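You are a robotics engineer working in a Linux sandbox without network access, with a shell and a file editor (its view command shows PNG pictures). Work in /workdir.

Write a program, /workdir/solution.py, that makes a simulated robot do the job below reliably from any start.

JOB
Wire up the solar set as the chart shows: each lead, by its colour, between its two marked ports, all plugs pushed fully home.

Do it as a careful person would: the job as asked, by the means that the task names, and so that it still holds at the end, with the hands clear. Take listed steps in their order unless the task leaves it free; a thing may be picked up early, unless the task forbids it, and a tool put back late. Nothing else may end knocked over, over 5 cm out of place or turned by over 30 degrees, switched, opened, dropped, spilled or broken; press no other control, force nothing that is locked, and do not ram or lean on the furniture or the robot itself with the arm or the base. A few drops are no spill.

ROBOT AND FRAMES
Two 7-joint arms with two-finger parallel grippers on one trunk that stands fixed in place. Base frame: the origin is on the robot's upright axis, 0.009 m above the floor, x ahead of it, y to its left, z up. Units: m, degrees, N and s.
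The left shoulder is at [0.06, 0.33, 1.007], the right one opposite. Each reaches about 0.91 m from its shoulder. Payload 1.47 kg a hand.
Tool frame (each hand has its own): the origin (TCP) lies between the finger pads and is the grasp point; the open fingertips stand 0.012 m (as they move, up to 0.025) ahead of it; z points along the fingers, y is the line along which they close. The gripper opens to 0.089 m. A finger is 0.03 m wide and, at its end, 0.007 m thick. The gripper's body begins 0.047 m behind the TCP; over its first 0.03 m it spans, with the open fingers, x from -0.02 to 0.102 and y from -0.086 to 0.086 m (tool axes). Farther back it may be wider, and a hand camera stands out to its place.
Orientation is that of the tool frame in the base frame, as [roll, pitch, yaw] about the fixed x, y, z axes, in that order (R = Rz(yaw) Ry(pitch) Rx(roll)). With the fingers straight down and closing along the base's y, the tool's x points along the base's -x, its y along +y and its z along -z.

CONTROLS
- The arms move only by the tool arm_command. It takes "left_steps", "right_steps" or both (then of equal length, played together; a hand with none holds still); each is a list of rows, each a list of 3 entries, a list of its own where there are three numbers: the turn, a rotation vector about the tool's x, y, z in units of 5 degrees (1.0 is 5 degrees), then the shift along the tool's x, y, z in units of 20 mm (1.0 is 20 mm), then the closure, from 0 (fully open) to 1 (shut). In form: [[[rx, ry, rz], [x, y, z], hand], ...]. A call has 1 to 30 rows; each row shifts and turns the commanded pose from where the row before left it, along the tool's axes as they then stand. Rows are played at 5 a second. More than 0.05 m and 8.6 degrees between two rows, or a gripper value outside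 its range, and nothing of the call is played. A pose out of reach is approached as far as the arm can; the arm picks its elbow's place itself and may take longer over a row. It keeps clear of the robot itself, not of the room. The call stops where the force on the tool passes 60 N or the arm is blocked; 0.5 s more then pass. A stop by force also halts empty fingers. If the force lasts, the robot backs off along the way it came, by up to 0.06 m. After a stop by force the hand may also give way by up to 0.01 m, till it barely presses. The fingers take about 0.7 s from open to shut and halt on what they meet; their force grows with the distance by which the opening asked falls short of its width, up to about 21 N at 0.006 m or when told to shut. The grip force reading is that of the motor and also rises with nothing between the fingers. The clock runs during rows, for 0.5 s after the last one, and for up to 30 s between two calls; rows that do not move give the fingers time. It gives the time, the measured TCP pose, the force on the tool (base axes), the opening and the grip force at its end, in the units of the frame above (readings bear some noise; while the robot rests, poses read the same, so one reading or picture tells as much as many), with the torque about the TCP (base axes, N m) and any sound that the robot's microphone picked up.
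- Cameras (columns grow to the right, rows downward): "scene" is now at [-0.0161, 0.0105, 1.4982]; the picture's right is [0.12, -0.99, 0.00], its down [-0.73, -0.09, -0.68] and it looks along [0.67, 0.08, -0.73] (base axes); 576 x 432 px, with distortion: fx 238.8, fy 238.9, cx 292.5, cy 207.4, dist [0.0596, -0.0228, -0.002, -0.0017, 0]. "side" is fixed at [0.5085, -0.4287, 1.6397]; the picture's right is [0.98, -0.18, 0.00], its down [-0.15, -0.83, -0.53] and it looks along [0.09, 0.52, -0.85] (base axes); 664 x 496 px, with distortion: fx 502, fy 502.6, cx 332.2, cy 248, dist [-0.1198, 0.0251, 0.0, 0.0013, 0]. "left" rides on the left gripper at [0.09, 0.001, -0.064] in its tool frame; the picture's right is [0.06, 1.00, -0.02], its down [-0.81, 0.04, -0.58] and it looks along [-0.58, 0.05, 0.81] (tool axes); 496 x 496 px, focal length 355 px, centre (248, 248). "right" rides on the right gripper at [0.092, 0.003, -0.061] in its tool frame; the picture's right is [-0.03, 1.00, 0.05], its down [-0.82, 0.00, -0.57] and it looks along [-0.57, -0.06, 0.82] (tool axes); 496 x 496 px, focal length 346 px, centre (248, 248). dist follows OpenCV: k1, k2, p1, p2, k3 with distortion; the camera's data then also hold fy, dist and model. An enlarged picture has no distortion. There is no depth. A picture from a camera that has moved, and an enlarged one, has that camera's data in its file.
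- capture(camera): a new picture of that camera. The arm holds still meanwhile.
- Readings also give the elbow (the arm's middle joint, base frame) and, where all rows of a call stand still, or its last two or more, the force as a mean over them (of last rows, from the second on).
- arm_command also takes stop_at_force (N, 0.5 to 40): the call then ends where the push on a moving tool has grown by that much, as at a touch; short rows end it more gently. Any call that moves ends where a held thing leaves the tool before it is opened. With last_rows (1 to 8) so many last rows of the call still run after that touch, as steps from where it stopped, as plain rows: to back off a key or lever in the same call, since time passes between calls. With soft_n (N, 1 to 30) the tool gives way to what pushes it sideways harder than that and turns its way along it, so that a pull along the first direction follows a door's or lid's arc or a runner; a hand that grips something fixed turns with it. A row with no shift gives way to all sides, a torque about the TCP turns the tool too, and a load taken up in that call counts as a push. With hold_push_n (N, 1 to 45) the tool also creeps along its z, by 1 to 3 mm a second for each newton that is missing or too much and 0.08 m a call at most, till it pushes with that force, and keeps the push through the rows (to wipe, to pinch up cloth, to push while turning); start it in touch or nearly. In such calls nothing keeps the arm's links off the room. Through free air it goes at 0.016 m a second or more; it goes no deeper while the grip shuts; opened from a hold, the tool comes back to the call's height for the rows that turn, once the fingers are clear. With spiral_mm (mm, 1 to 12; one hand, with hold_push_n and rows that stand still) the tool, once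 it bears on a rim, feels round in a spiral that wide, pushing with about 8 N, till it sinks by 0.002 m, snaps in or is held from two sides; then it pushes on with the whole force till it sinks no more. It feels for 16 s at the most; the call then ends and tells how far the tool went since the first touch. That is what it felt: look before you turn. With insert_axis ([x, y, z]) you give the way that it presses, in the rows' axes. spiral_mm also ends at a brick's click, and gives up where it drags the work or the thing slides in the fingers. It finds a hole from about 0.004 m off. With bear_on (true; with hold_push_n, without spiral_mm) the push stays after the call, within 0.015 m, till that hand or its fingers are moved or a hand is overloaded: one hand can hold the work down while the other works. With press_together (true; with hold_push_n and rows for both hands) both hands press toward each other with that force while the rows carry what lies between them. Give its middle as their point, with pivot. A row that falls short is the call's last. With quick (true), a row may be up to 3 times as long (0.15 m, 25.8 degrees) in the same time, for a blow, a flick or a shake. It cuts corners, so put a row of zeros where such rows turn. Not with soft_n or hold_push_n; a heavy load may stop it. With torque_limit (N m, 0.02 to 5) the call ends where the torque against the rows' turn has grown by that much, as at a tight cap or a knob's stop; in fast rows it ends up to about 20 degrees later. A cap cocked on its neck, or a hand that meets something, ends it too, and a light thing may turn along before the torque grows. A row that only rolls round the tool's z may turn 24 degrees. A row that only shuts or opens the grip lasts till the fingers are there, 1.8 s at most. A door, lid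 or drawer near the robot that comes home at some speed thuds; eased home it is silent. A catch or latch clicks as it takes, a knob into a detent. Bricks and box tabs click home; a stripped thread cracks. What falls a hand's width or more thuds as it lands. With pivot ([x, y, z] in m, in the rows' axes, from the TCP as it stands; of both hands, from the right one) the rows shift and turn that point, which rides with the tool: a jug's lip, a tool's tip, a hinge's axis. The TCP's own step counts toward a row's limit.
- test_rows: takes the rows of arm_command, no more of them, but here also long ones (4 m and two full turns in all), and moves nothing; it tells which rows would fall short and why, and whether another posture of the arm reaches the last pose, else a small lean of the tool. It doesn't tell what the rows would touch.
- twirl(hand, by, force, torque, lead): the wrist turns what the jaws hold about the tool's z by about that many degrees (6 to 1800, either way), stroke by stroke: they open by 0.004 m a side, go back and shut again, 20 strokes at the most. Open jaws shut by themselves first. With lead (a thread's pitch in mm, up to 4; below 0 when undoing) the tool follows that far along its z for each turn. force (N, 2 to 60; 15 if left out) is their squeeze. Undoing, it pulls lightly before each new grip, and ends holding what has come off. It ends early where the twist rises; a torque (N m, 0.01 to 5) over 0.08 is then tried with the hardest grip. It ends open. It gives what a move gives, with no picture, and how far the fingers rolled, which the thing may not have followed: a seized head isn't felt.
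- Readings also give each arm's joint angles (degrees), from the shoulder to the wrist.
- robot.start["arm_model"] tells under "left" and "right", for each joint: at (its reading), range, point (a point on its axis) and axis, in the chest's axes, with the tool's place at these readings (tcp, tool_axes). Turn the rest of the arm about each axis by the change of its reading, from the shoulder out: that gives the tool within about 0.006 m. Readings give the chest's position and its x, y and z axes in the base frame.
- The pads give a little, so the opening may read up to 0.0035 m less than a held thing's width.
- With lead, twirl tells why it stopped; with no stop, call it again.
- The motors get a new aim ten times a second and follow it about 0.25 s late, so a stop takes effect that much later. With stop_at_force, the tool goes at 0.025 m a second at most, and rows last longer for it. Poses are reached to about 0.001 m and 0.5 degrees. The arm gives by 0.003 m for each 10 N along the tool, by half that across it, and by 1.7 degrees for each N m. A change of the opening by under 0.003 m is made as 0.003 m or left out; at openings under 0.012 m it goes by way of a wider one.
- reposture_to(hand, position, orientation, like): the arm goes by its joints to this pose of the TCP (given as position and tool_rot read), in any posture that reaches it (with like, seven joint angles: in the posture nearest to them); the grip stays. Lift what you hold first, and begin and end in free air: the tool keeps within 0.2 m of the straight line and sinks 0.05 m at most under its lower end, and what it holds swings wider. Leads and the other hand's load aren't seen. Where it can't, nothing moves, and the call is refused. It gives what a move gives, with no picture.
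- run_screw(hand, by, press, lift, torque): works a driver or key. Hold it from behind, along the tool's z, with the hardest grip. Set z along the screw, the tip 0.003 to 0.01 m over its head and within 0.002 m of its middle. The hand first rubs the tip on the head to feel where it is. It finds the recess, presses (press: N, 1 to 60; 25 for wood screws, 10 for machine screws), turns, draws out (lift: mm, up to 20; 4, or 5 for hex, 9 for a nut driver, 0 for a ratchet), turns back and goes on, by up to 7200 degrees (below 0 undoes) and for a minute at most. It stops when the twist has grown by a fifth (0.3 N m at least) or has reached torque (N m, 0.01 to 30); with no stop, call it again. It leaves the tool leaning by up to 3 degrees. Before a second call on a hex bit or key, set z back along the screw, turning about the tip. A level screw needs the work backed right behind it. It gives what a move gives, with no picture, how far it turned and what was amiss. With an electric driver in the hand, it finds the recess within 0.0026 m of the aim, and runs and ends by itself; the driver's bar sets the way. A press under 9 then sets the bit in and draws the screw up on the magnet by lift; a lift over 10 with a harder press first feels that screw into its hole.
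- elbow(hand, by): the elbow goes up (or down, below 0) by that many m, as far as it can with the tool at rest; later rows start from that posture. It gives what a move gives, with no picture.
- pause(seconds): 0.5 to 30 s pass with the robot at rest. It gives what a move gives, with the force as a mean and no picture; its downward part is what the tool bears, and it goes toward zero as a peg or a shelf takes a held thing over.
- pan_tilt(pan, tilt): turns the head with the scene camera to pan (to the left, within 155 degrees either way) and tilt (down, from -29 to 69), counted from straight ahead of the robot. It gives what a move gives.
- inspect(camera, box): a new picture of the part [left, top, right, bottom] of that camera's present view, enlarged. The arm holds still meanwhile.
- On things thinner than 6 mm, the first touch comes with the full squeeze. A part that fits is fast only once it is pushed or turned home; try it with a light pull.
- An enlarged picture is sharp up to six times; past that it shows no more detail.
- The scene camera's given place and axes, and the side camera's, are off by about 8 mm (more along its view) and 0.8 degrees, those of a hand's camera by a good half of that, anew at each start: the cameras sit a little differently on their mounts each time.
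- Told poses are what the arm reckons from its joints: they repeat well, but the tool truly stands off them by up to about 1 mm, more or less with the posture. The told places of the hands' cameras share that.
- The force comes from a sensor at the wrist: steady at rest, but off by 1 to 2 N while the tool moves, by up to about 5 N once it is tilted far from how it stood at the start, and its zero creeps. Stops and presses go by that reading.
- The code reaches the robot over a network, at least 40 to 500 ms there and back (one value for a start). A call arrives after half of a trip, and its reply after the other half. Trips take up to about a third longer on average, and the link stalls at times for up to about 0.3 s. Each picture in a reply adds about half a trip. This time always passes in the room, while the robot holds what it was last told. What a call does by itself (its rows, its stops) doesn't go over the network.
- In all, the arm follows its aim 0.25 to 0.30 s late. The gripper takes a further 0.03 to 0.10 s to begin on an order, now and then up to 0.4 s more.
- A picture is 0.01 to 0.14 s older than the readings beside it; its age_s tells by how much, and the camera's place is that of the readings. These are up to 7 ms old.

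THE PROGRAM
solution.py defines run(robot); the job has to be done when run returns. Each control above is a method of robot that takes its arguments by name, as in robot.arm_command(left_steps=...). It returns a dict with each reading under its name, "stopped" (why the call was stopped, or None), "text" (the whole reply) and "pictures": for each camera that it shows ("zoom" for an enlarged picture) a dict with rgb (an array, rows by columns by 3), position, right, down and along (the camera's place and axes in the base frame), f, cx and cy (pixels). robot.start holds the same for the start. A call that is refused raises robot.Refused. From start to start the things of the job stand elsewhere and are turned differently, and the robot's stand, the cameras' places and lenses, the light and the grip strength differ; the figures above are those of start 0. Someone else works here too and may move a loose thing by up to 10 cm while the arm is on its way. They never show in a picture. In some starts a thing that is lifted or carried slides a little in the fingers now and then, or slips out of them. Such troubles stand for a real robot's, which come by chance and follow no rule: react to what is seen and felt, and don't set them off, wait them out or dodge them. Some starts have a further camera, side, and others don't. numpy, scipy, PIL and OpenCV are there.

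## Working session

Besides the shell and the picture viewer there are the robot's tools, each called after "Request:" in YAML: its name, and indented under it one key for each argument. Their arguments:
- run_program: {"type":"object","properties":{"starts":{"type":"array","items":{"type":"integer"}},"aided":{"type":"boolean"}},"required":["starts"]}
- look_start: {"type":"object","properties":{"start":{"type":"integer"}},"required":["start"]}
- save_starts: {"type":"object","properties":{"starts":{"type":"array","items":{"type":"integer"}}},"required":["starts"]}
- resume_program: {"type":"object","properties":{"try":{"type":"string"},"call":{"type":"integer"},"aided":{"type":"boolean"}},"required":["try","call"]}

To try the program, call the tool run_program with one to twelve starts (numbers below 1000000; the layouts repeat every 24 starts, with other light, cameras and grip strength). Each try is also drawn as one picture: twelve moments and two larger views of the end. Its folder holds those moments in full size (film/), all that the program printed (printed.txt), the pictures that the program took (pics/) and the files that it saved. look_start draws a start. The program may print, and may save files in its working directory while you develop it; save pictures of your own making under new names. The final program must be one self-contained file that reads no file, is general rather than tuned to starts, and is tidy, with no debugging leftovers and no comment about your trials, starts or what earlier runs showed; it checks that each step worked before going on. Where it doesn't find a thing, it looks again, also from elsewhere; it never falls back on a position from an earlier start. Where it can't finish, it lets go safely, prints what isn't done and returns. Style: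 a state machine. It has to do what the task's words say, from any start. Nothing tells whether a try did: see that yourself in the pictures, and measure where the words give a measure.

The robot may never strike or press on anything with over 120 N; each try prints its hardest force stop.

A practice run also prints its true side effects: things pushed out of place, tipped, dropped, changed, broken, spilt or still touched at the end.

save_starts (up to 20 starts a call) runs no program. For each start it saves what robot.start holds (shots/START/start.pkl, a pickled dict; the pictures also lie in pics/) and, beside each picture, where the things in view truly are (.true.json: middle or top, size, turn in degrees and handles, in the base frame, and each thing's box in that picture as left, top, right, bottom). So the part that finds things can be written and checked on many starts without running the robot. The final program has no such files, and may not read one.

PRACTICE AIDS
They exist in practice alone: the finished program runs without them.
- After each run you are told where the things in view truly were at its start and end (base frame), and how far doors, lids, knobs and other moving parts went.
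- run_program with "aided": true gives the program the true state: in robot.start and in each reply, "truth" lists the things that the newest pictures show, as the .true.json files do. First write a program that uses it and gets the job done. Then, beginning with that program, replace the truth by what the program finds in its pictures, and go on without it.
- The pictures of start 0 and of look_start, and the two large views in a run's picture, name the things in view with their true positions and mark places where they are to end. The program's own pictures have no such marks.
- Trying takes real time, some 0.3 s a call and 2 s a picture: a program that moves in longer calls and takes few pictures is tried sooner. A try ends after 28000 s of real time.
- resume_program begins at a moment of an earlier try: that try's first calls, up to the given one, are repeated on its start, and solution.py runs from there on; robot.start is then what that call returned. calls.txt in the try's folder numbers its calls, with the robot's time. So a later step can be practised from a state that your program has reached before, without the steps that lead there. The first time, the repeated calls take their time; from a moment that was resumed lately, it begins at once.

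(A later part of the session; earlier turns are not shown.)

```bash
cd /workdir && cat src/30_row.py src/50_bench.py
```

```text
# ---------------------------------------------------------------- finding the devices

WORK_HEIGHT = 0.78      # first guess for aiming the cameras; every real height is measured


def colour_blobs(view, hues):
    """Middles, at working height, of the solid patches of a range of hues."""
    smooth = cv2.GaussianBlur(view.rgb.astype(np.float32), (0, 0), 1.0)
    bright = smooth[smooth.sum(-1) > np.percentile(smooth.sum(-1), 70)]
    hue, saturation = hue_and_saturation(smooth, np.median(bright, 0))
    mask = opened((hue > hues[0]) & (hue < hues[1]) & (saturation > hues[2]) & (smooth.max(-1) > 25), 2)
    _, _, stats, middles = cv2.connectedComponentsWithStats(mask.astype(np.uint8))
    blobs = []
    for stat, middle in zip(stats[1:], middles[1:]):
        if view.ray(middle)[1][2] < -0.3:
            point = view.on_plane(middle, UP * (WORK_HEIGHT + 0.015))
            area = stat[cv2.CC_STAT_AREA] * ((point - view.origin) @ view.axes[:, 2] / view.focal[0]) ** 2
            if 0.0008 < area < 0.03:
                blobs.append((point, area))
    return blobs


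def guess_rows(view):
    """Likely (middle, heading) of the row of devices, from the controller, radio and lantern."""
    blues, yellows, greens = (colour_blobs(view, hues) for hues in
                              ((185, 265, 0.45), (20, 72, 0.5), (100, 185, 0.3)))
    guesses = []
    for partners, others, gap, other_gap in ((yellows, greens, 0.375, 0.475), (greens, yellows, 0.475, 0.375)):
        for (blue, blue_area), (partner, area) in itertools.product(blues, partners):
            heading = heading_of(blue - partner) - 90
            middle = blue - leftward(heading) * 0.21 - ahead(heading) * 0.02
            third = blue - leftward(heading) * other_gap
            misfit = (abs(level_distance(blue, partner) - gap) / 0.03
                      + min([level_distance(other, third) / 0.03 for other, _ in others] + [3])
                      + abs(np.log(blue_area / 0.012)) + abs(np.log(area / 0.006)))
            if misfit < 8 and abs(wrap(heading - heading_of(middle))) < 50:
                guesses.append((misfit, at_height(middle, WORK_HEIGHT), heading))
    return [guess[1:] for guess in sorted(guesses, key=lambda guess: guess[0])][:2]


# ---------------------------------------------------------------- the bench and its survey

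TILT = 45.0                 # of the fingers, when a plug is held for plugging in
PORT_RISE = 39 * MM         # of the ports over the table, until the table has been touched
DEVICE_HEIGHTS = {'SOLAR PANEL': 0.08, 'CHARGE CONTROLLER': 0.11, 'HOUSE BATTERY': 0.115,
                  'WEATHER RADIO': 0.19, 'CAMP LANTERN': 0.19, 'CABIN FAN': 0.19}

# Heading against the row, tilt, roll, distance, and the port's place in the picture.
CALIBRATION_LOOKS = [(0, 45, 0, 0.22, -24, -26), (-35, 45, 0, 0.20, -24, -26), (-30, 62, 15, 0.22, 20, -24),
                     (0, 62, 0, 0.25, 0, 2), (0, 62, 0, 0.22, 0, -27), (30, 62, -15, 0.22, -20, -24),
                     (35, 45, 0, 0.20, 24, -26), (0, 45, 0, 0.22, 24, -26), (0, 36, 0, 0.24, 0, -29)]
PORT_LOOKS = [(0, 45, 0, 0.20, 24, -27), (0, 45, 0, 0.20, -24, -27), (0, 55, 0, 0.21, 0, -27),
              (20, 55, 0, 0.24, -20, -24), (-20, 55, 0, 0.24, 20, -24)]


class Bench:
    """The robot at the table: knows the ports, and moves the arms about in the free air."""

    def __init__(self, robot):
        self.robot = robot
        self.head = Camera(robot, 'scene')
        self.gaze = list(robot.start['head pan, tilt'])
        self.arms = [Arm(robot, 'left'), Arm(robot, 'right')]
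        self.sightings = {arm: [] for arm in self.arms}
        self.ports = []
        self.middle = self.head.whole.on_plane(self.head.whole.centre, UP * WORK_HEIGHT)
        self.heading = heading_of(self.middle)
        self.table = WORK_HEIGHT - PORT_RISE
        self.table_edges = None     # right, left and front
        self.obstacles = None       # boxes that the hands keep clear of
        self.touches = []           # heights at which the fingers have met the table

    def spot(self, left, out, up=0.0):
        """The point that far left of the row's middle, out from the faces and over the table."""
        return at_height(self.middle + leftward(self.heading) * left - ahead(self.heading) * out, self.table + up)

    def left_of(self, points):
        return (points - self.middle) @ leftward(self.heading)

    def out_of(self, points):
        return (self.middle - points) @ ahead(self.heading)

    def in_row_measures(self, points):
        return np.stack([self.left_of(points), self.out_of(points), points[..., 2] - self.table], -1)

    def boxes(self):
        """Lowest and highest (left, out, up) of each device and of each plug that is in its port."""
        boxes = []
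        for device, height in DEVICE_HEIGHTS.items():
            lefts, outs, _ = self.in_row_measures(np.array([p.point for p in self.ports if p.device == device])).T
            boxes.append([(lefts.min() - 0.036, -0.1, 0), (lefts.max() + 0.036, outs.mean(), height)])
            if device == 'SOLAR PANEL':
                boxes.append([(lefts.min() - 0.085, -0.15, 0), (lefts.max() + 0.085, -0.03, 0.21)])
        for port in self.ports:
            if port.filled:
                boxes.append(self.in_row_measures(port.point) + [(-0.008, 0, -0.006), (0.008, 0.034, 0.006)])
        return np.array(boxes)

    def gap_to_devices(self, points):
        """The gap between some points and the devices, their plugs and the chart behind them."""
        points = self.in_row_measures(points)[:, None]
        low, high = self.obstacles.transpose(1, 0, 2)
        beyond = np.maximum(low - points, points - high)
        gaps = np.linalg.norm(np.maximum(beyond, 0), axis=-1) + np.minimum(beyond.max(-1), 0)
        return float(min(gaps.min(), points[..., 1].min() + 0.14))

    def clearance(self, position, axes, opening):
        return self.gap_to_devices(position + hand_outline(opening) @ axes.T)

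    def wrist_passes(self, arm, poses):
        DBG.wrist(self.gap_to_devices(np.array([arm.wrist_at(*pose) for pose in poses])), arm)  # DBG
        wrists = np.array([arm.wrist_at(*pose) for pose in poses])
        return min(self.gap_to_devices(wrists), wrists[:, 2].min() - self.table - 0.02) > 0.045

    def table_margin(self, points):
        """How far points lie inside the table's edges."""
        right, left, front = self.table_edges
        lefts = self.left_of(points)
        return np.minimum(np.minimum(lefts - right, left - lefts), front - self.out_of(points))

    def top_view(self, views, middle, width, depth, step, sought=None):
        sheet = Sheet(middle, -leftward(self.heading), -ahead(self.heading), width, depth, step)
        eye, blind = views[0].origin, np.zeros(sheet.shape, np.uint8)
        for low, high in self.obstacles[self.obstacles[:, 1, 2] > middle[2] - self.table + 0.02]:
            high[2] = min(high[2], eye[2] - self.table - 0.02)
            corners = np.array([self.spot(*corner) for corner in itertools.product(*zip(low, high + MM))])
            shadow = eye + (corners - eye) * (middle[2] - eye[2]) / (corners[:, 2:] - eye[2])
            cv2.fillConvexPoly(blind, cv2.convexHull(np.int32(sheet.cell(shadow))), 1)
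        return TopView(sheet, views, (blind == 0) & (self.table_margin(sheet.points) > 0), sought)

    def survey(self):
        """The whole table in front of the devices, as the head sees it with the arms out of the way."""
        for arm in self.arms:
            self.park(arm)
        self.head.capture()
        views = [self.head.enlarge_about(self.spot(left, 0.1), 0.17) for left in (0.39, 0.13, -0.13, -0.39)]
        self.table_edges = self.table_edges or self.find_table_edges(views)
        return self.top_view(views, self.spot(0, 0.09, 5 * MM), 1.1, 0.28, MM)

    def survey_by_hand(self, left):
        """One stretch of the table, as a hand's camera sees it from above."""
        middle = self.spot(left, 0.08)
        arm = min(self.arms, key=lambda arm: level_distance(arm.kinematics.shoulder, middle))
        self.hover(arm, middle, tool_axes(self.heading, 15), 0.42)
        views = [arm.camera.enlarge_about(self.spot(left + side, 0.08), 0.14) for side in (0.13, -0.13)]
        return self.top_view(views, self.spot(0, 0.09, 5 * MM), 1.1, 0.28, MM)

    def find_table_edges(self, views):
        """Where the table's even shade ends to the right, to the left and in front."""
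        sheet = Sheet(self.spot(0, 0.16), leftward(self.heading), -ahead(self.heading), 1.16, 0.28, 2 * MM)
        grey = sheet.draw(views)[0].mean(-1)
        light = np.log(cv2.medianBlur(np.uint8(grey), 15) + 5.0)
        lefts, outs = self.left_of(sheet.points[0]), self.out_of(sheet.points[:, 0])
        along_row, outward = np.median(light[outs < 0.15], 0), np.median(light[:, np.abs(lefts) < 0.35], 1)
        far_side = np.median(grey[outs < 0.06], 0)
        along_row -= far_side < 0.6 * ndimage.median_filter(far_side, 21)      # a dark slit before the next table

        def edge(profile, places, beyond):
            steps = places[(np.abs(np.gradient(profile)) > 0.035) & (places > beyond)]
            return min(steps, default=places.max()) - 4 * MM

        DBG.log('edges', -edge(along_row, -lefts, 0.41), edge(along_row, lefts, 0.41), edge(outward, outs, 0.12))  # DBG
        return -edge(along_row, -lefts, 0.41), edge(along_row, lefts, 0.41), edge(outward, outs, 0.12)

    def hover(self, arm, point, axes, least_height):
        """Brings a hand's camera straight over a point, with the hand as nearly in these axes as it can be."""
        spot = point + ahead(self.heading) * min(self.out_of(point) - 0.03, 0)
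        toward = heading_of(point - arm.kinematics.shoulder)
        others = [tool_axes(toward + turn, tilt) for turn in (0, 45, -45, 90, -90) for tilt in (52, 22)]
        for choice in [axes] + sorted(others, key=lambda other: np.linalg.norm(turn_between(axes, other))):
            for height in least_height + np.arange(4) * 0.04:
                stand = at_height(spot, self.table + height) - choice @ arm.camera.mount_origin
                if self.clearance(stand, choice, FULL_OPENING) > 0.012:
                    break
            if arm.kinematics.comfort(stand, choice) > 0 and self.fly(arm, stand, choice):
                return
        raise Setback(f'the {arm.name} hand cannot get over the lead')

    def look_down(self, arm, colour, point, axes, height=0.23):
        """A close view from above of the lead that is thought to be at a point."""
        self.hover(arm, point, axes, height)
        view = arm.camera.enlarge_about(point, 0.07)
        return self.top_view([view], point + UP * MM, 0.12, 0.12, 0.35 * MM, colour)

    def parking_poses(self, arm, targets):
        """High poses for an idle arm; first those that leave the head's view of the targets free."""
        eye = self.head.whole.origin
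        sights = np.array([unit(target - eye) for target in targets])
        poses = []
        for swing in (20, 10, 35, 0, 50):
            position = at_height(arm.kinematics.shoulder + ahead(arm.side * swing) * 0.41, 1.27)
            axes = tool_axes(arm.side * swing, 30)
            angles = arm.kinematics.elbow_up_angles(position, axes)
            if angles is not None:
                joints = np.vstack([arm.kinematics.forward(np.radians(angles))[2][[0, 2, 5, 6]], position])
                links = np.vstack([np.linspace(a, b, 5)[1:] for a, b in zip(joints, joints[1:])]) - eye
                gap = np.sqrt(np.min(np.sum(links ** 2, 1)[:, None] - (links @ sights.T) ** 2))
                poses.append((min(gap, 0.11), position, axes))
        return [pose[1:] for pose in sorted(poses, key=lambda pose: -pose[0])]

    def rise(self, arm):
        """Takes the hand up and away from the devices."""
        if arm.aim[2] < self.table + 0.24:
            back = ahead(self.heading) * np.clip(0.09 - self.out_of(arm.aim), 0, 0.06)
            low = at_height(arm.aim - back / 3, max(arm.aim[2], self.table + 0.09))
            arm.follow([(low, arm.aim_axes), (at_height(arm.aim - back, self.table + 0.25), arm.aim_axes)], 0.015)

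    def park(self, arm, targets=None):
        if arm.parked and targets is None:
            return
        self.rise(arm)
        usual = [self.spot(left, out) for left in (-0.47, 0, 0.52) for out in (0, 0.2)]
        poses = self.parking_poses(arm, targets or usual)
        if not any(arm.reposture(*pose) for pose in poses):
            arm.follow([(at_height(arm.aim, max(arm.aim[2], 1.1)), arm.aim_axes), poses[0]])
            arm.reposture(*poses[0])
        arm.parked = targets is None

    def way_to(self, arm, position, axes, opening):
        """Poses that lead an empty hand to a pose, high enough to pass the devices."""
        for lift in (None, 0.12, 0.16, 0.2, 0.26):
            way = [(position, axes)]
            if lift:
                height = max(arm.aim[2], position[2], self.table + lift)
                way = [(at_height(arm.aim, height), arm.aim_axes), (at_height(position, height), axes)] + way
            gaps = [self.clearance(*pose, opening) for pose in arm.rows(way, 0.02, 10)[1]]
            if min(gaps) >= min(0.015, gaps[0], gaps[-1]):
                break
        return way

    def fly(self, arm, position, axes, opening=FULL_OPENING, onward=()):
        """Takes an empty hand to a pose over the table, in a posture that also reaches the onward poses."""
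        if arm.kinematics.spare_reach(position, axes) < 3 * MM:
            return False
        for other in self.arms:
            if other is not arm:
                self.park(other)
        if abs(arm.width - opening) > 2 * MM:
            arm.set_opening(opening)
        parked = arm.aim[2] > self.table + 0.4
        for posture_at in ([] if parked else [None]) + [(position, axes), *onward[-1:]]:
            if posture_at:
                self.rise(arm)
                above = posture_at[0] - ahead(self.heading) * max(0.06 - self.out_of(posture_at[0]), 0)
                arm.reposture(at_height(above, max(above[2], self.table + 0.29)), posture_at[1])
            way = self.way_to(arm, position, axes, opening)
            poses = way + list(onward)
            if (self.wrist_passes(arm, poses) and arm.can_follow(poses) and arm.follow(way)
                    and self.wrist_passes(arm, poses[len(way) - 1:])):
                return bool(np.linalg.norm(arm.position - position) < 6 * MM)
        return False

    def turn_head(self, pan, tilt):
        self.robot.pan_tilt(pan=float(pan), tilt=float(tilt))

    def find_ports(self):
        for pan, tilt, sight in ((0, 0, None), (0, 5, -0.4), (0, -5, 0.4), (30, 0, None), (-30, 0, None)):
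            if pan or tilt:
                self.turn_head(self.gaze[0] + pan, self.gaze[1] + tilt)
            for arm in self.arms:
                self.park(arm, sight and [self.spot(sight, 0)])
            for middle, heading in guess_rows(self.head.capture()) + [(self.middle, self.heading)]:
                views = [self.head.enlarge_about(middle + leftward(heading) * left, 0.16)
                         for left in (0.36, 0.12, -0.12, -0.36)]
                try:
                    self.ports = name_ports(views, middle, heading)
                except Setback as setback:  # DBG
                    DBG.log(setback)  # DBG
                    continue  # DBG
                except Setback:
                    continue
                self.middle, self.heading = fit_row([port.point for port in self.ports])
                self.obstacles = self.boxes()
                return
        raise Setback('the ports were not found')

    def read_chart(self):
        for radius, up in ((0.3, 0.26), (0.25, 0.26), (0.36, 0.3), (0.28, 0.2)):
            for arm in self.arms:
                if radius != 0.3 or arm.side * self.heading > 20:
                    self.park(arm, [self.spot(left, -0.33, 0.4) for left in (-0.25, -0.1, 0.1, 0.25)])
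            self.head.capture()
            try:
                return read_chart(self.head.enlarge_about(self.spot(0, -0.25, up), radius), self.ports)
            except Setback as setback:  # DBG
                DBG.log(setback)  # DBG
            except Setback:
                continue
        raise Setback('the chart could not be read')

    def look_at_port(self, arm, port, look, doubt):
        """Adds a sighting of the port by this hand's camera; tells whether that worked."""
        turn, tilt, roll, distance, right, down = look
        guess = port.as_seen_by.get(arm, port.point)
        toward = np.clip(wrap(heading_of(guess - arm.kinematics.shoulder) - self.heading), -45, 45)
        for give in (0, 0.3, 0.6):
            axes = tool_axes(self.heading + turn + give * (toward - turn), tilt, roll)
            stand = arm.camera.stand_for(guess, axes, distance + give * 0.1, right, down)
            if arm.kinematics.spare_reach(stand, axes) > 0.015:
                break
        if not self.fly(arm, stand, axes):
            return False
        view = arm.camera.enlarge_about(guess, 1.3 * doubt + 0.012)
        pixel = sight_port(view, port, guess, self.heading, doubt)
        if pixel is None and doubt > 0.007: DBG.log('not sighted', port, look)  # DBG
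        if pixel is not None:
            self.sightings[arm].append((port, view, pixel))
        return pixel is not None

    def shows_empty(self, arm, port):
        """Whether the opening of a port that this hand has measured can be seen, with no plug in it."""
        for look in PORT_LOOKS[:2]:
            if self.look_at_port(arm, port, look, 0.006):
                _, view, pixel = self.sightings[arm].pop()
                if np.linalg.norm(sight_miss(view, pixel, port.as_seen_by[arm], arm.camera.fix)) < 2 * MM:
                    return True
        return False

    def calibrate(self, arm, port):
        """Finds how this hand's camera truly sits, from looks at one port out of many poses."""
        sightings = self.sightings[arm] = []
        arm.camera.fix = np.zeros(6)
        for look in ((0, 55, 0, 0.3, 14, -20), (0, 55, 0, 0.3, -14, -20), (20, 55, 0, 0.34, 0, -20),
                     (-20, 55, 0, 0.34, 0, -20)):
            if len(sightings) < 2:
                self.look_at_port(arm, port, look, 0.045)
        if len(sightings) < 2:
            raise Setback(f'the {arm.name} hand did not see the port {port}')
        port.as_seen_by[arm] = meeting_point([view.ray(pixel) for _, view, pixel in sightings])
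        if np.linalg.norm(port.as_seen_by[arm] - port.point) > 0.08:
            del port.as_seen_by[arm]
            raise Setback(f'the {arm.name} hand mistook the port {port}')
        self.update_row()
        for look in CALIBRATION_LOOKS:
            self.look_at_port(arm, port, look, 0.012)
        if len(sightings) < 6:
            raise Setback(f'the {arm.name} hand got too few looks at the port {port}')
        self.adjust(arm)

    def see_to_camera(self, arm, attempt):
        """Calibrates a hand's camera unless that is done; each attempt takes another port for it."""
        if len(self.sightings[arm]) < 6:
            by_reach = sorted((port for port in self.ports if not port.filled),
                              key=lambda port: abs(level_distance(port.point, arm.kinematics.shoulder) - 0.7))
            self.calibrate(arm, by_reach[attempt % len(by_reach[:3])])

    def measure(self, arm, port):
        """Measures a port with the hand that is to plug into it."""
        self.see_to_camera(arm, port.attempts)
        known = len(self.sightings[arm])
        for look in PORT_LOOKS:
            if self.looks_at(arm, port) < 2:
                self.look_at_port(arm, port, look, 0.014)
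        if len(self.sightings[arm]) > known:
            self.adjust(arm)
        if self.looks_at(arm, port) < 2:
            raise Setback(f'the port {port} could not be measured')

    def looks_at(self, arm, port):
        return sum(seen is port for seen, _, _ in self.sightings[arm])

    def adjust(self, arm):
        sightings = self.sightings[arm]
        fix, places, misses = adjust_camera(sightings)
        while misses.max() > 2 * MM:
            DBG.log('drop sighting', misses * 1000)  # DBG
            del sightings[misses.argmax()]
            fix, places, misses = adjust_camera(sightings)
        if len(sightings) < 6 or np.any(np.abs(fix) > 4 * HAND_CAMERA_DOUBT):
            sightings.clear()
            raise Setback(f'the looks of the {arm.name} hand do not agree')
        arm.camera.fix = fix
        for port, place in places.items():
            if self.looks_at(arm, port) >= 2:
                port.as_seen_by[arm] = place
        DBG.log('adjust', arm.name, (arm.camera.fix * 1000).round(1), 'miss %.2f %.2f' % (misses.mean() * 1000, misses.max() * 1000), port.label, place)  # DBG
        self.update_row()

    def update_row(self):
        """Brings the head's camera, and the ports that only it has seen, in line with the hands."""
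        measured = [port for port in self.ports if port.as_seen_by]
        for port in measured:
            port.point = np.mean(list(port.as_seen_by.values()), 0)
        likely_fix = np.array([8 * MM, 8 * MM, 14 * MM, 0.014, 0.014, 0.014])
        self.head.fix = least_squares(lambda fix: np.concatenate(
            [sight_miss(*port.sighting, port.point, fix) / MM for port in measured] + [fix / likely_fix]),
            np.zeros(6), x_scale=MM).x
        height = np.median([port.point[2] for port in measured])
        for port in self.ports:
            if not port.as_seen_by:
                view, pixel = port.sighting
                port.point = view.correct(self.head.fix).on_plane(pixel, UP * height)
        self.middle, self.heading = fit_row([port.point for port in self.ports])
        self.table = np.median(self.touches or [height - PORT_RISE])
        self.obstacles = self.boxes()
```

```bash
cd /workdir && cat src/60_grips.py; cat src/dbg.py
```

```text
# ---------------------------------------------------------------- planning grips

SHOULDER_LEAD = 24.5 * MM   # of a held plug's body ahead of the heel, so that the toe stays off the face
HEEL_GAP = 0.5 * MM         # between the heel and the table while the fingers shut
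DRAW_BACK = 0.035           # by which a plug is drawn out from under, or off, another lead
SPARE_LENGTH = 0.2          # by which a lead is longer than the way between its ports
CROWDED = 25                # square mm of other leads under the fingers that rule out a grip


@dataclass(eq=False)
class Grip:
    arm: Arm
    position: np.ndarray    # of the TCP with the fingers on the table
    axes: np.ndarray
    opening: float
    cost: float = 0.0
    crowd: float = 0.0      # square mm of other leads under the fingers
    crossed: bool = False   # another lead passes over or under the plug's front
    raised: bool = False    # the fingers are to shut above the cords that lie beside a plug


def socket_pose(bench, port, out=0.0, up=0.0):
    """About where the hand stands with a plug's body that far out from its port and over it."""
    axes = tool_axes(bench.heading, TILT)
    return port.point - ahead(bench.heading) * (SHOULDER_LEAD + out) + UP * (up - 5 * MM) - axes @ HEEL, axes


def plug_pose(bench, plug, skew=0.0):
    """The hand's pose to take a plug from behind; the pads turn a plug that lies askew to them."""
    axes = tool_axes(plug.heading + skew, TILT)
    heel = plug.point(plug.length / 2 - SHOULDER_LEAD) + leftward(plug.heading) * -4 * MM * np.radians(skew)
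    return at_height(heel, bench.table) - axes @ HEEL, axes


def plug_grip(bench, view, arm, plug, port):
    """The best grip with which this arm can take a plug straight to its port, or None."""
    others, width = other_colours(plug.colour), PLUG_SIZES[port.kind][0]
    if plug.colour == 'black':
        width = float(np.clip(plug.width, width, 17 * MM))
    area = functools.partial(view.area, point=plug.middle, heading=plug.heading, alongs=range(-20, -3))
    crossed = area(others, alongs=range(-3, 30), lefts=range(-11, 12)) > 8
    draws = [np.zeros(3), -ahead(plug.heading) * DRAW_BACK][:1 + crossed]
    if min(bench.table_margin(plug.point(-0.01) + draw) for draw in draws) < 2 * MM:
        return None
    beside = int((width + view.smear(plug.middle, leftward(plug.heading), 12 * MM)) / 2 / MM) + 3
    grips = []
    for skew, play in itertools.product((0, 10, -10, 20, -20), (11 * MM, 6.5 * MM)):
        position, axes = plug_pose(bench, plug, skew)
        opening = width + play + 0.25 * MM * abs(skew)
        poses = [(position + draw, axes) for draw in draws]
        comfort = min(arm.kinematics.comfort(*pose) for pose in poses + [socket_pose(bench, port, -0.015)])
        if comfort > 0 and min(bench.clearance(*pose, opening) for pose in poses) > 3 * MM:
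            half = int(opening / 2 / MM) + 8
            crowd = area(others, lefts=range(-half, half + 1)) + sum(
                area([plug.colour], lefts=side) for side in (range(beside, half), range(1 - half, 1 - beside)))
            cost = abs(skew) / 20 + (play < 10 * MM) * 0.5 + min(crowd / 20, 3) + crossed + max(0.08 - comfort, 0) * 25
            grips.append(Grip(arm, position, axes, opening, cost, crowd, crossed))
    return min(grips, key=lambda grip: grip.cost, default=None)


def drag_grip(bench, view, arms, colour, point, heading, thickness):
    """The best grip on a lead where it passes a point in this heading, or None.

    Close to the devices the hand only fits in askew; the heels then turn the lead as they shut."""
    if bench.table_margin(point) < 5 * MM:
        return None
    leans, on_plug = [(20, 0), (0, 0), (40, 0), (40, 20), (55, 20)], thickness > 2 * CORD_WIDTH
    if not on_plug:
        leans += [(45, 35), (45, 45), (55, 45), (55, 55)]
    grips = []
    for turn, side, (tilt, skew) in itertools.product((0, 180), (1, -1), leans):
        way, opening = heading + turn + side * skew, thickness + (13 + skew / 8) * MM
        axes = tool_axes(way, tilt)
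        position = at_height(point - axes @ (HEEL if tilt else (HEEL + TOE) / 2), bench.table - (axes @ HEEL)[2])
        if (side < 0 and skew == 0) or bench.clearance(position, axes, opening) < 3 * MM:
            continue
        half = int(opening / 2 / MM) + 9
        under = range(-17, 18, 2) if tilt == 0 else range(-6, 24, 2) if tilt == 20 else range(-10, 14, 2)
        crowd = view.area(other_colours(colour), point, way, under, range(-half, half + 1))
        raised = on_plug and crowd > 10
        unease = min(crowd / 60, 2) + 0.5 + tilt / 30 if raised else min(crowd / 20, 6) + abs(tilt - 20) / 60
        for arm in arms:
            comfort = arm.kinematics.comfort(position, axes)
            awkward = abs(wrap(way - heading_of(point - arm.kinematics.shoulder)))
            cost = unease + (skew / 45) ** 2 + max(0.08 - comfort, 0) * 25 + max(awkward - 90, 0) / 60
            if comfort > 0.01:
                grips.append(Grip(arm, position, axes, opening, cost, crowd, raised=raised))
    return min(grips, key=lambda grip: grip.cost, default=None)


def cord_grip(bench, view, colour, cord, index):
    """The best grip of either arm on a cord at one of its points, or None."""
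    heading = heading_of(cord[index - 2] - cord[index + 2])
    return drag_grip(bench, view, bench.arms, colour, cord[index], heading, CORD_WIDTH)


def trailed(line, shift):
    """Where the points of a limp cord end up when its last point is drawn along a shift."""
    line = line.copy()
    lengths = np.linalg.norm(np.diff(line, axis=0), axis=1)
    for _ in range(8):
        line[-1] += shift / 8
        for i in range(len(line) - 2, -1, -1):
            line[i] = line[i + 1] + unit(line[i] - line[i + 1]) * lengths[i]
    return line


def hindrance(line, plugs):
    """How much a cord along this line is in the way of the fingers that are to take these plugs."""
    cost = 0.0
    for plug in plugs:
        gaps = np.linalg.norm((line[:, None] - plug.point(np.array([0.005, -0.015, -0.04])))[..., :2], axis=-1).min(0)
        cost += np.max(np.clip(2 - gaps / 0.017, 0, 1) * (1, 1, 0.5))
    return float(cost)


def resting_cost(bench, view, plug, port):
    """How badly a place suits a plug that is to be taken from there to its port."""
    pose, socket = plug_pose(bench, plug), socket_pose(bench, port)
    comfort = max(min(arm.kinematics.comfort(*pose), arm.kinematics.comfort(*socket) * 10) for arm in bench.arms)
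    crowd = view.area(other_colours(plug.colour), plug.middle, plug.heading, range(-28, 33, 3), range(-24, 25, 3))
    return (max(0.018 - bench.clearance(*pose, 0.025), 0) * 150 + max(0.04 - comfort, 0) * 100
            + max(0.045 - bench.table_margin(plug.middle), 0) * 150 + crowd / 70)


def end_plug(colour, line):
    """The plug with which a lead along this line begins."""
    return Plug(colour, line[0] + unit(line[1] - line[0]) * BODY_LENGTH / 2, heading_of(line[0] - line[1]))


def following(line):
    """The share of a sideways move of a cord's first point that each of its points makes."""
    return np.clip(1 - np.arange(len(line)) * CORD_STEP / 0.25, 0, 1)[:, None]


def shoved(line, shift):
    """Where a springy cord ends up when its first point is shifted: it bends sideways, but passes a push on."""
    along = unit(line[min(40, len(line) - 1)] - line[0])
    push = along * max(shift @ along, 0)
    return line + push + following(line) * (shift - push)


def nears_edge(bench, line, moved):
    """Whether a move takes a cord to the table's edge, or the plug at its end close to it."""
    margin = np.where(np.arange(len(line)) < len(line) - 8, 0.006, 0.025)
    return np.any(bench.table_margin(moved) < np.minimum(bench.table_margin(line) - 2 * MM, margin))


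def best_drag(bench, view, port, tail, rest, tether, others, chance):
    """Cost, shift and turn for the hand that holds the last point of a lead's tail, to bring its plug into the open.

    `rest` is the lead beyond the hold, `tether` the place where that is fast, if it is."""
    hold = tail[-1]
    links = tail[np.unique(np.linspace(0, len(tail) - 1, max(len(tail) // 6, 2)).astype(int))]
    to_port = wrap(bench.heading - heading_of(links[0] - links[1]))
    hindrance_now = hindrance(np.vstack([tail, rest]), others)
    best = (np.inf, np.zeros(3), 0.0)
    for left, out in itertools.product(np.arange(-0.12, 0.121, 0.03), np.arange(0.055, 0.176, 0.02)):
        goal = at_height(bench.spot(bench.left_of(hold) + left, out), hold[2])
        shift = goal - hold
        if bench.table_margin(goal) < 0.02 or not 0.02 < np.linalg.norm(shift) < 0.135:
            continue
        if tether is not None and level_distance(goal, tether) > max(0.85 * len(rest) * CORD_STEP,
                                                                     level_distance(hold, tether)):
            continue
        limp, beyond = trailed(links, shift), shoved(rest, shift)
        slack = level_distance(beyond[-1], rest[-1])
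        if tether is not None:      # the slack has nowhere to go but outward
            share = np.linspace(0, 1, len(rest))[:, None]
            beyond += (rest[-1] - beyond[-1]) * share - ahead(bench.heading) * 0.6 * slack * np.sin(np.pi * share)
        brushed = view.sheet.read(view.hanging, np.linspace(hold, goal, 12)).mean()
        hugging = np.clip((0.045 - bench.out_of(limp)) / 0.03, 0, 1).sum()
        base = (np.linalg.norm(shift) * (6 + 50 * brushed) + 8 * slack + 0.7 * hugging
                + 1.5 * (hindrance(np.vstack([limp, beyond]), others) - hindrance_now) + chance())
        for turn in (0.0, float(np.clip(to_port, -35, 35))):
            stiff = goal + Rotation.from_euler('z', turn, degrees=True).apply(links - hold)
            swung = beyond + np.radians(turn) * np.cross(UP, beyond - goal) * following(rest)
            if (nears_edge(bench, rest, beyond) or nears_edge(bench, rest, swung)
                    or nears_edge(bench, tail[::-1], shoved(tail[::-1], shift))):
                continue
            cost = base + abs(turn) / 200
            for line in (stiff if len(tail) < 40 else limp, limp if len(tail) > 12 else links + shift):
                plug = end_plug(port.colour, line)
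                cost += resting_cost(bench, view, plug, port) / 2 + level_distance(plug.middle, port.point)
            best = min(best, (cost, shift, turn), key=lambda option: option[0])
    return best


def best_clearing(bench, line, index, plug, others, chance):
    """Cost, shift and turn for the hand that holds a lead at one of its points, to take it off another's plug."""
    bulge = np.exp(-0.5 * ((np.arange(len(line)) - index) * CORD_STEP / 0.06) ** 2)[:, None]
    across = heading_of(line[index + 2] - line[index - 2]) + 90
    best = (np.inf, np.zeros(3), 0.0)
    for turn, length in itertools.product((-30, 0, 30, 150, 180, 210), (0.035, 0.05)):
        shift = ahead(across + turn) * length
        moved = line + bulge * shift
        if bench.out_of(moved[index]) > 0.05 and not nears_edge(bench, line, moved):
            stretch = np.linalg.norm(np.diff(moved, axis=0), axis=1).sum() - (len(line) - 1) * CORD_STEP
            cost = 1.5 * hindrance(moved, [plug]) + hindrance(moved, others) - hindrance(line, others)
            best = min(best, (cost + 30 * max(stretch, 0) + chance(), shift, 0.0), key=lambda option: option[0])
    return best


def hauling_way(bench, view, arm, port, tether, cord):
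    """Cost and poses for the open fingers to draw a cord that hangs from the table along its top, past the port."""
    side = np.sign(bench.left_of(port.point) - bench.left_of(tether))
    far = np.clip(bench.left_of(port.point) + side * SPARE_LENGTH, *np.add(bench.table_edges[:2], (0.04, -0.04)))
    options = []
    for hold in cord[(bench.table_margin(cord) > 0.02) & (bench.out_of(cord) > 0.08)][::2]:
        out = bench.out_of(hold)
        for last_out in (out, (out + 0.09) / 2, 0.09):
            corners = [at_height(hold, bench.table), bench.spot(far - side * 0.14, out), bench.spot(far, last_out)]
            heels = np.vstack([np.linspace(a, b, 5) for a, b in zip(corners, corners[1:])])
            swept = view.sheet.stroke(heels + ahead(bench.heading) * 5 * MM, 0.03)
            cost = sum((swept * view.layers[colour]).sum() for colour in other_colours(port.colour)) / 200
            options.append((cost + 4 * (out + last_out), heels))
    cost, heels = min(options, key=lambda option: option[0], default=(np.inf, []))
    poses, shoulder = [], arm.kinematics.shoulder
    for heel in heels:
        axes = tool_axes(heading_of(heel - shoulder), np.interp(level_distance(heel, shoulder), (0.4, 0.85), (5, 50)))
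        poses.append((heel - axes @ HEEL, axes))
        if arm.kinematics.comfort(*poses[-1]) < 0.01 or bench.clearance(*poses[-1], 0.05) < 5 * MM:
            return cost + 20 * level_distance(heel, heels[-1]), poses[:-1]
    return cost, poses

NO_EDGE = False


class DBG:
    t = 0
    verbose = False
    n = 0
    cands = []

    @staticmethod
    def log(*a):
        with np.printoptions(precision=4, suppress=True, linewidth=200, legacy='1.25'):
            import builtins
            with open('log.txt', 'a') as f:
                builtins.print('[%.0f]' % DBG.t, *[round(float(x), 4) if isinstance(x, (float, np.floating)) else x for x in a], file=f)

    @staticmethod
    def reply(arm, reply):
        DBG.t = reply['t']
        arm.joints = reply[arm.name + '_joint angles']
        arm.elbow = reply[arm.name + '_elbow']
        extra = [l for l in reply['text'].splitlines() if not l.startswith(('t:', 'left_', 'right_', 'chest', 'head pan', 'left joints', 'right joints')) and 'as much as was asked' not in l]
        extra = [l for l in extra if 'first touch' not in l and 'sank and bears' not in l and l != 'heard: snap' and ' so far' not in l]
        if extra or DBG.verbose:
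            DBG.log('MSG', arm.name, extra, arm.position, arm.force, arm.width)

    @staticmethod
    def begin(port, gap, p0=None):
        DBG.gap = gap
        DBG.p0 = p0
        with open('steps.txt', 'a') as f:
            f.write('\n[%.0f] %s %s:' % (DBG.t, port.device.split()[1][:3] + port.label[:3], port.kind[-1]))

    @staticmethod
    def step(arm, d, f0, give):
        if DBG.p0 is None: DBG.p0 = arm.position
        o = (arm.position - DBG.p0) * 1000
        with open('steps.txt', 'a') as f:
            f.write(' %.1f/%.0fN(%.1f,%.1f|%.0f,%.0f)%s' % (DBG.gap(arm.position) * 1000, (f0 - arm.force) @ d, o @ np.cross(UP, d), o[2], (f0 - arm.force) @ np.cross(UP, d), (f0 - arm.force)[2], '*' * arm.heard_snap()))
        with open('give.txt', 'a') as f:
            f.write(' '.join('%.5f' % v for v in (arm.name == 'left', *d, *(f0 - arm.force), *give, *arm.position, *arm.angles)) + '\n')

    @staticmethod
    def wrist(gap, arm):
        if gap < 0.06: DBG.log('WRIST', gap, np.degrees(arm.angles).round())

    @staticmethod
    def save(name, img):
        DBG.n += 1
        img = np.clip(img, 0, 255).astype(np.uint8)
        cv2.imwrite('d%03d_%s.jpg' % (DBG.n, name), img[..., ::-1] if img.ndim == 3 else img)

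    @staticmethod
    def dump(name, obj):
        import pickle
        pickle.dump(obj, open(name + '.pkl', 'wb'))


    @staticmethod
    def truth(w):
        if 'truth' not in w.bench.robot.start: return []
        t = w.bench.robot.capture(camera=w.errand.arm.name if w.errand else 'scene')['truth']
        return t if isinstance(t, list) else t['things']

    @staticmethod
    def mark(tv, plugs):
        im = np.clip(tv.image / np.median(tv.image, (0, 1)) * 150, 0, 255).astype(np.uint8).copy()
        im[cv2.morphologyEx((np.max(list(tv.layers.values()), 0) > 0.6).astype(np.uint8), cv2.MORPH_GRADIENT, np.ones((2, 2))) > 0] = 255
        for p in plugs:
            cv2.arrowedLine(im, np.int32(tv.sheet.cell(p.point(-p.length / 2))), np.int32(tv.sheet.cell(p.point(p.length / 2))), (255, 0, 255), 1)
        return im

    @staticmethod
    def survey(w):
        DBG.save('survey', DBG.mark(w.view, sum(w.loose.values(), [])))
        DBG.log('pic', DBG.n)

    @staticmethod
    def snapshot(w):
        import pickle
        class P(pickle.Pickler):
            def persistent_id(self, o):
                if o is w.bench.robot: return 'robot'
                if isinstance(o, type) and o.__module__ == DBG.__module__: return 'cls ' + o.__name__
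                if isinstance(o, np.ndarray) and o.size > 20000: return 'none'
        with open('snap_%04d.pkl' % DBG.t, 'wb') as f: P(f).dump((w, DBG.t))

    @staticmethod
    def restore(robot, path):
        import pickle
        class U(pickle.Unpickler):
            def persistent_load(self, k):
                return robot if k == 'robot' else None if k == 'none' else globals()[k[4:]]
        w = Wiring.__new__(Wiring)
        old, DBG.t = U(open(path, 'rb')).load()
        return old

    @staticmethod
    def near(w, view, plugs):
        DBG.save('near', DBG.mark(view, plugs))

    @staticmethod
    def inhand(w, tag):
        e = w.errand; arm = e.arm
        sh = arm.position + arm.axes @ e.shoulder
        if tag == 'left': sh = e.port.as_seen_by[arm]
        T = [t for t in DBG.truth(w) if t['name'] == e.port.colour + ' plug']
        if T:
            t = min(T, key=lambda t: np.linalg.norm(t['centre'] - sh))
            h = heading_of(arm.axes[:, 2]); d = np.array(t['centre']) - sh
            DBG.log('TRUE', tag, np.array([d @ ahead(h), d @ leftward(h), d[2]]).round(4) * 1000, 'yaw %.0f' % wrap(t['yaw'] + 90 - h), 'tilt', t['tilt'], t['size'] if tag == 'shut' else '')

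    @staticmethod
    def end(w):
        import time
        DBG.log('END', [p.attempts for p in w.bench.ports], [int(p.home) for p in w.bench.ports], time.process_time())
        DBG.dump('ports', dict(heading=w.bench.heading, ports=[(str(p), p.colour, p.point, p.filled) for p in w.bench.ports]))
```

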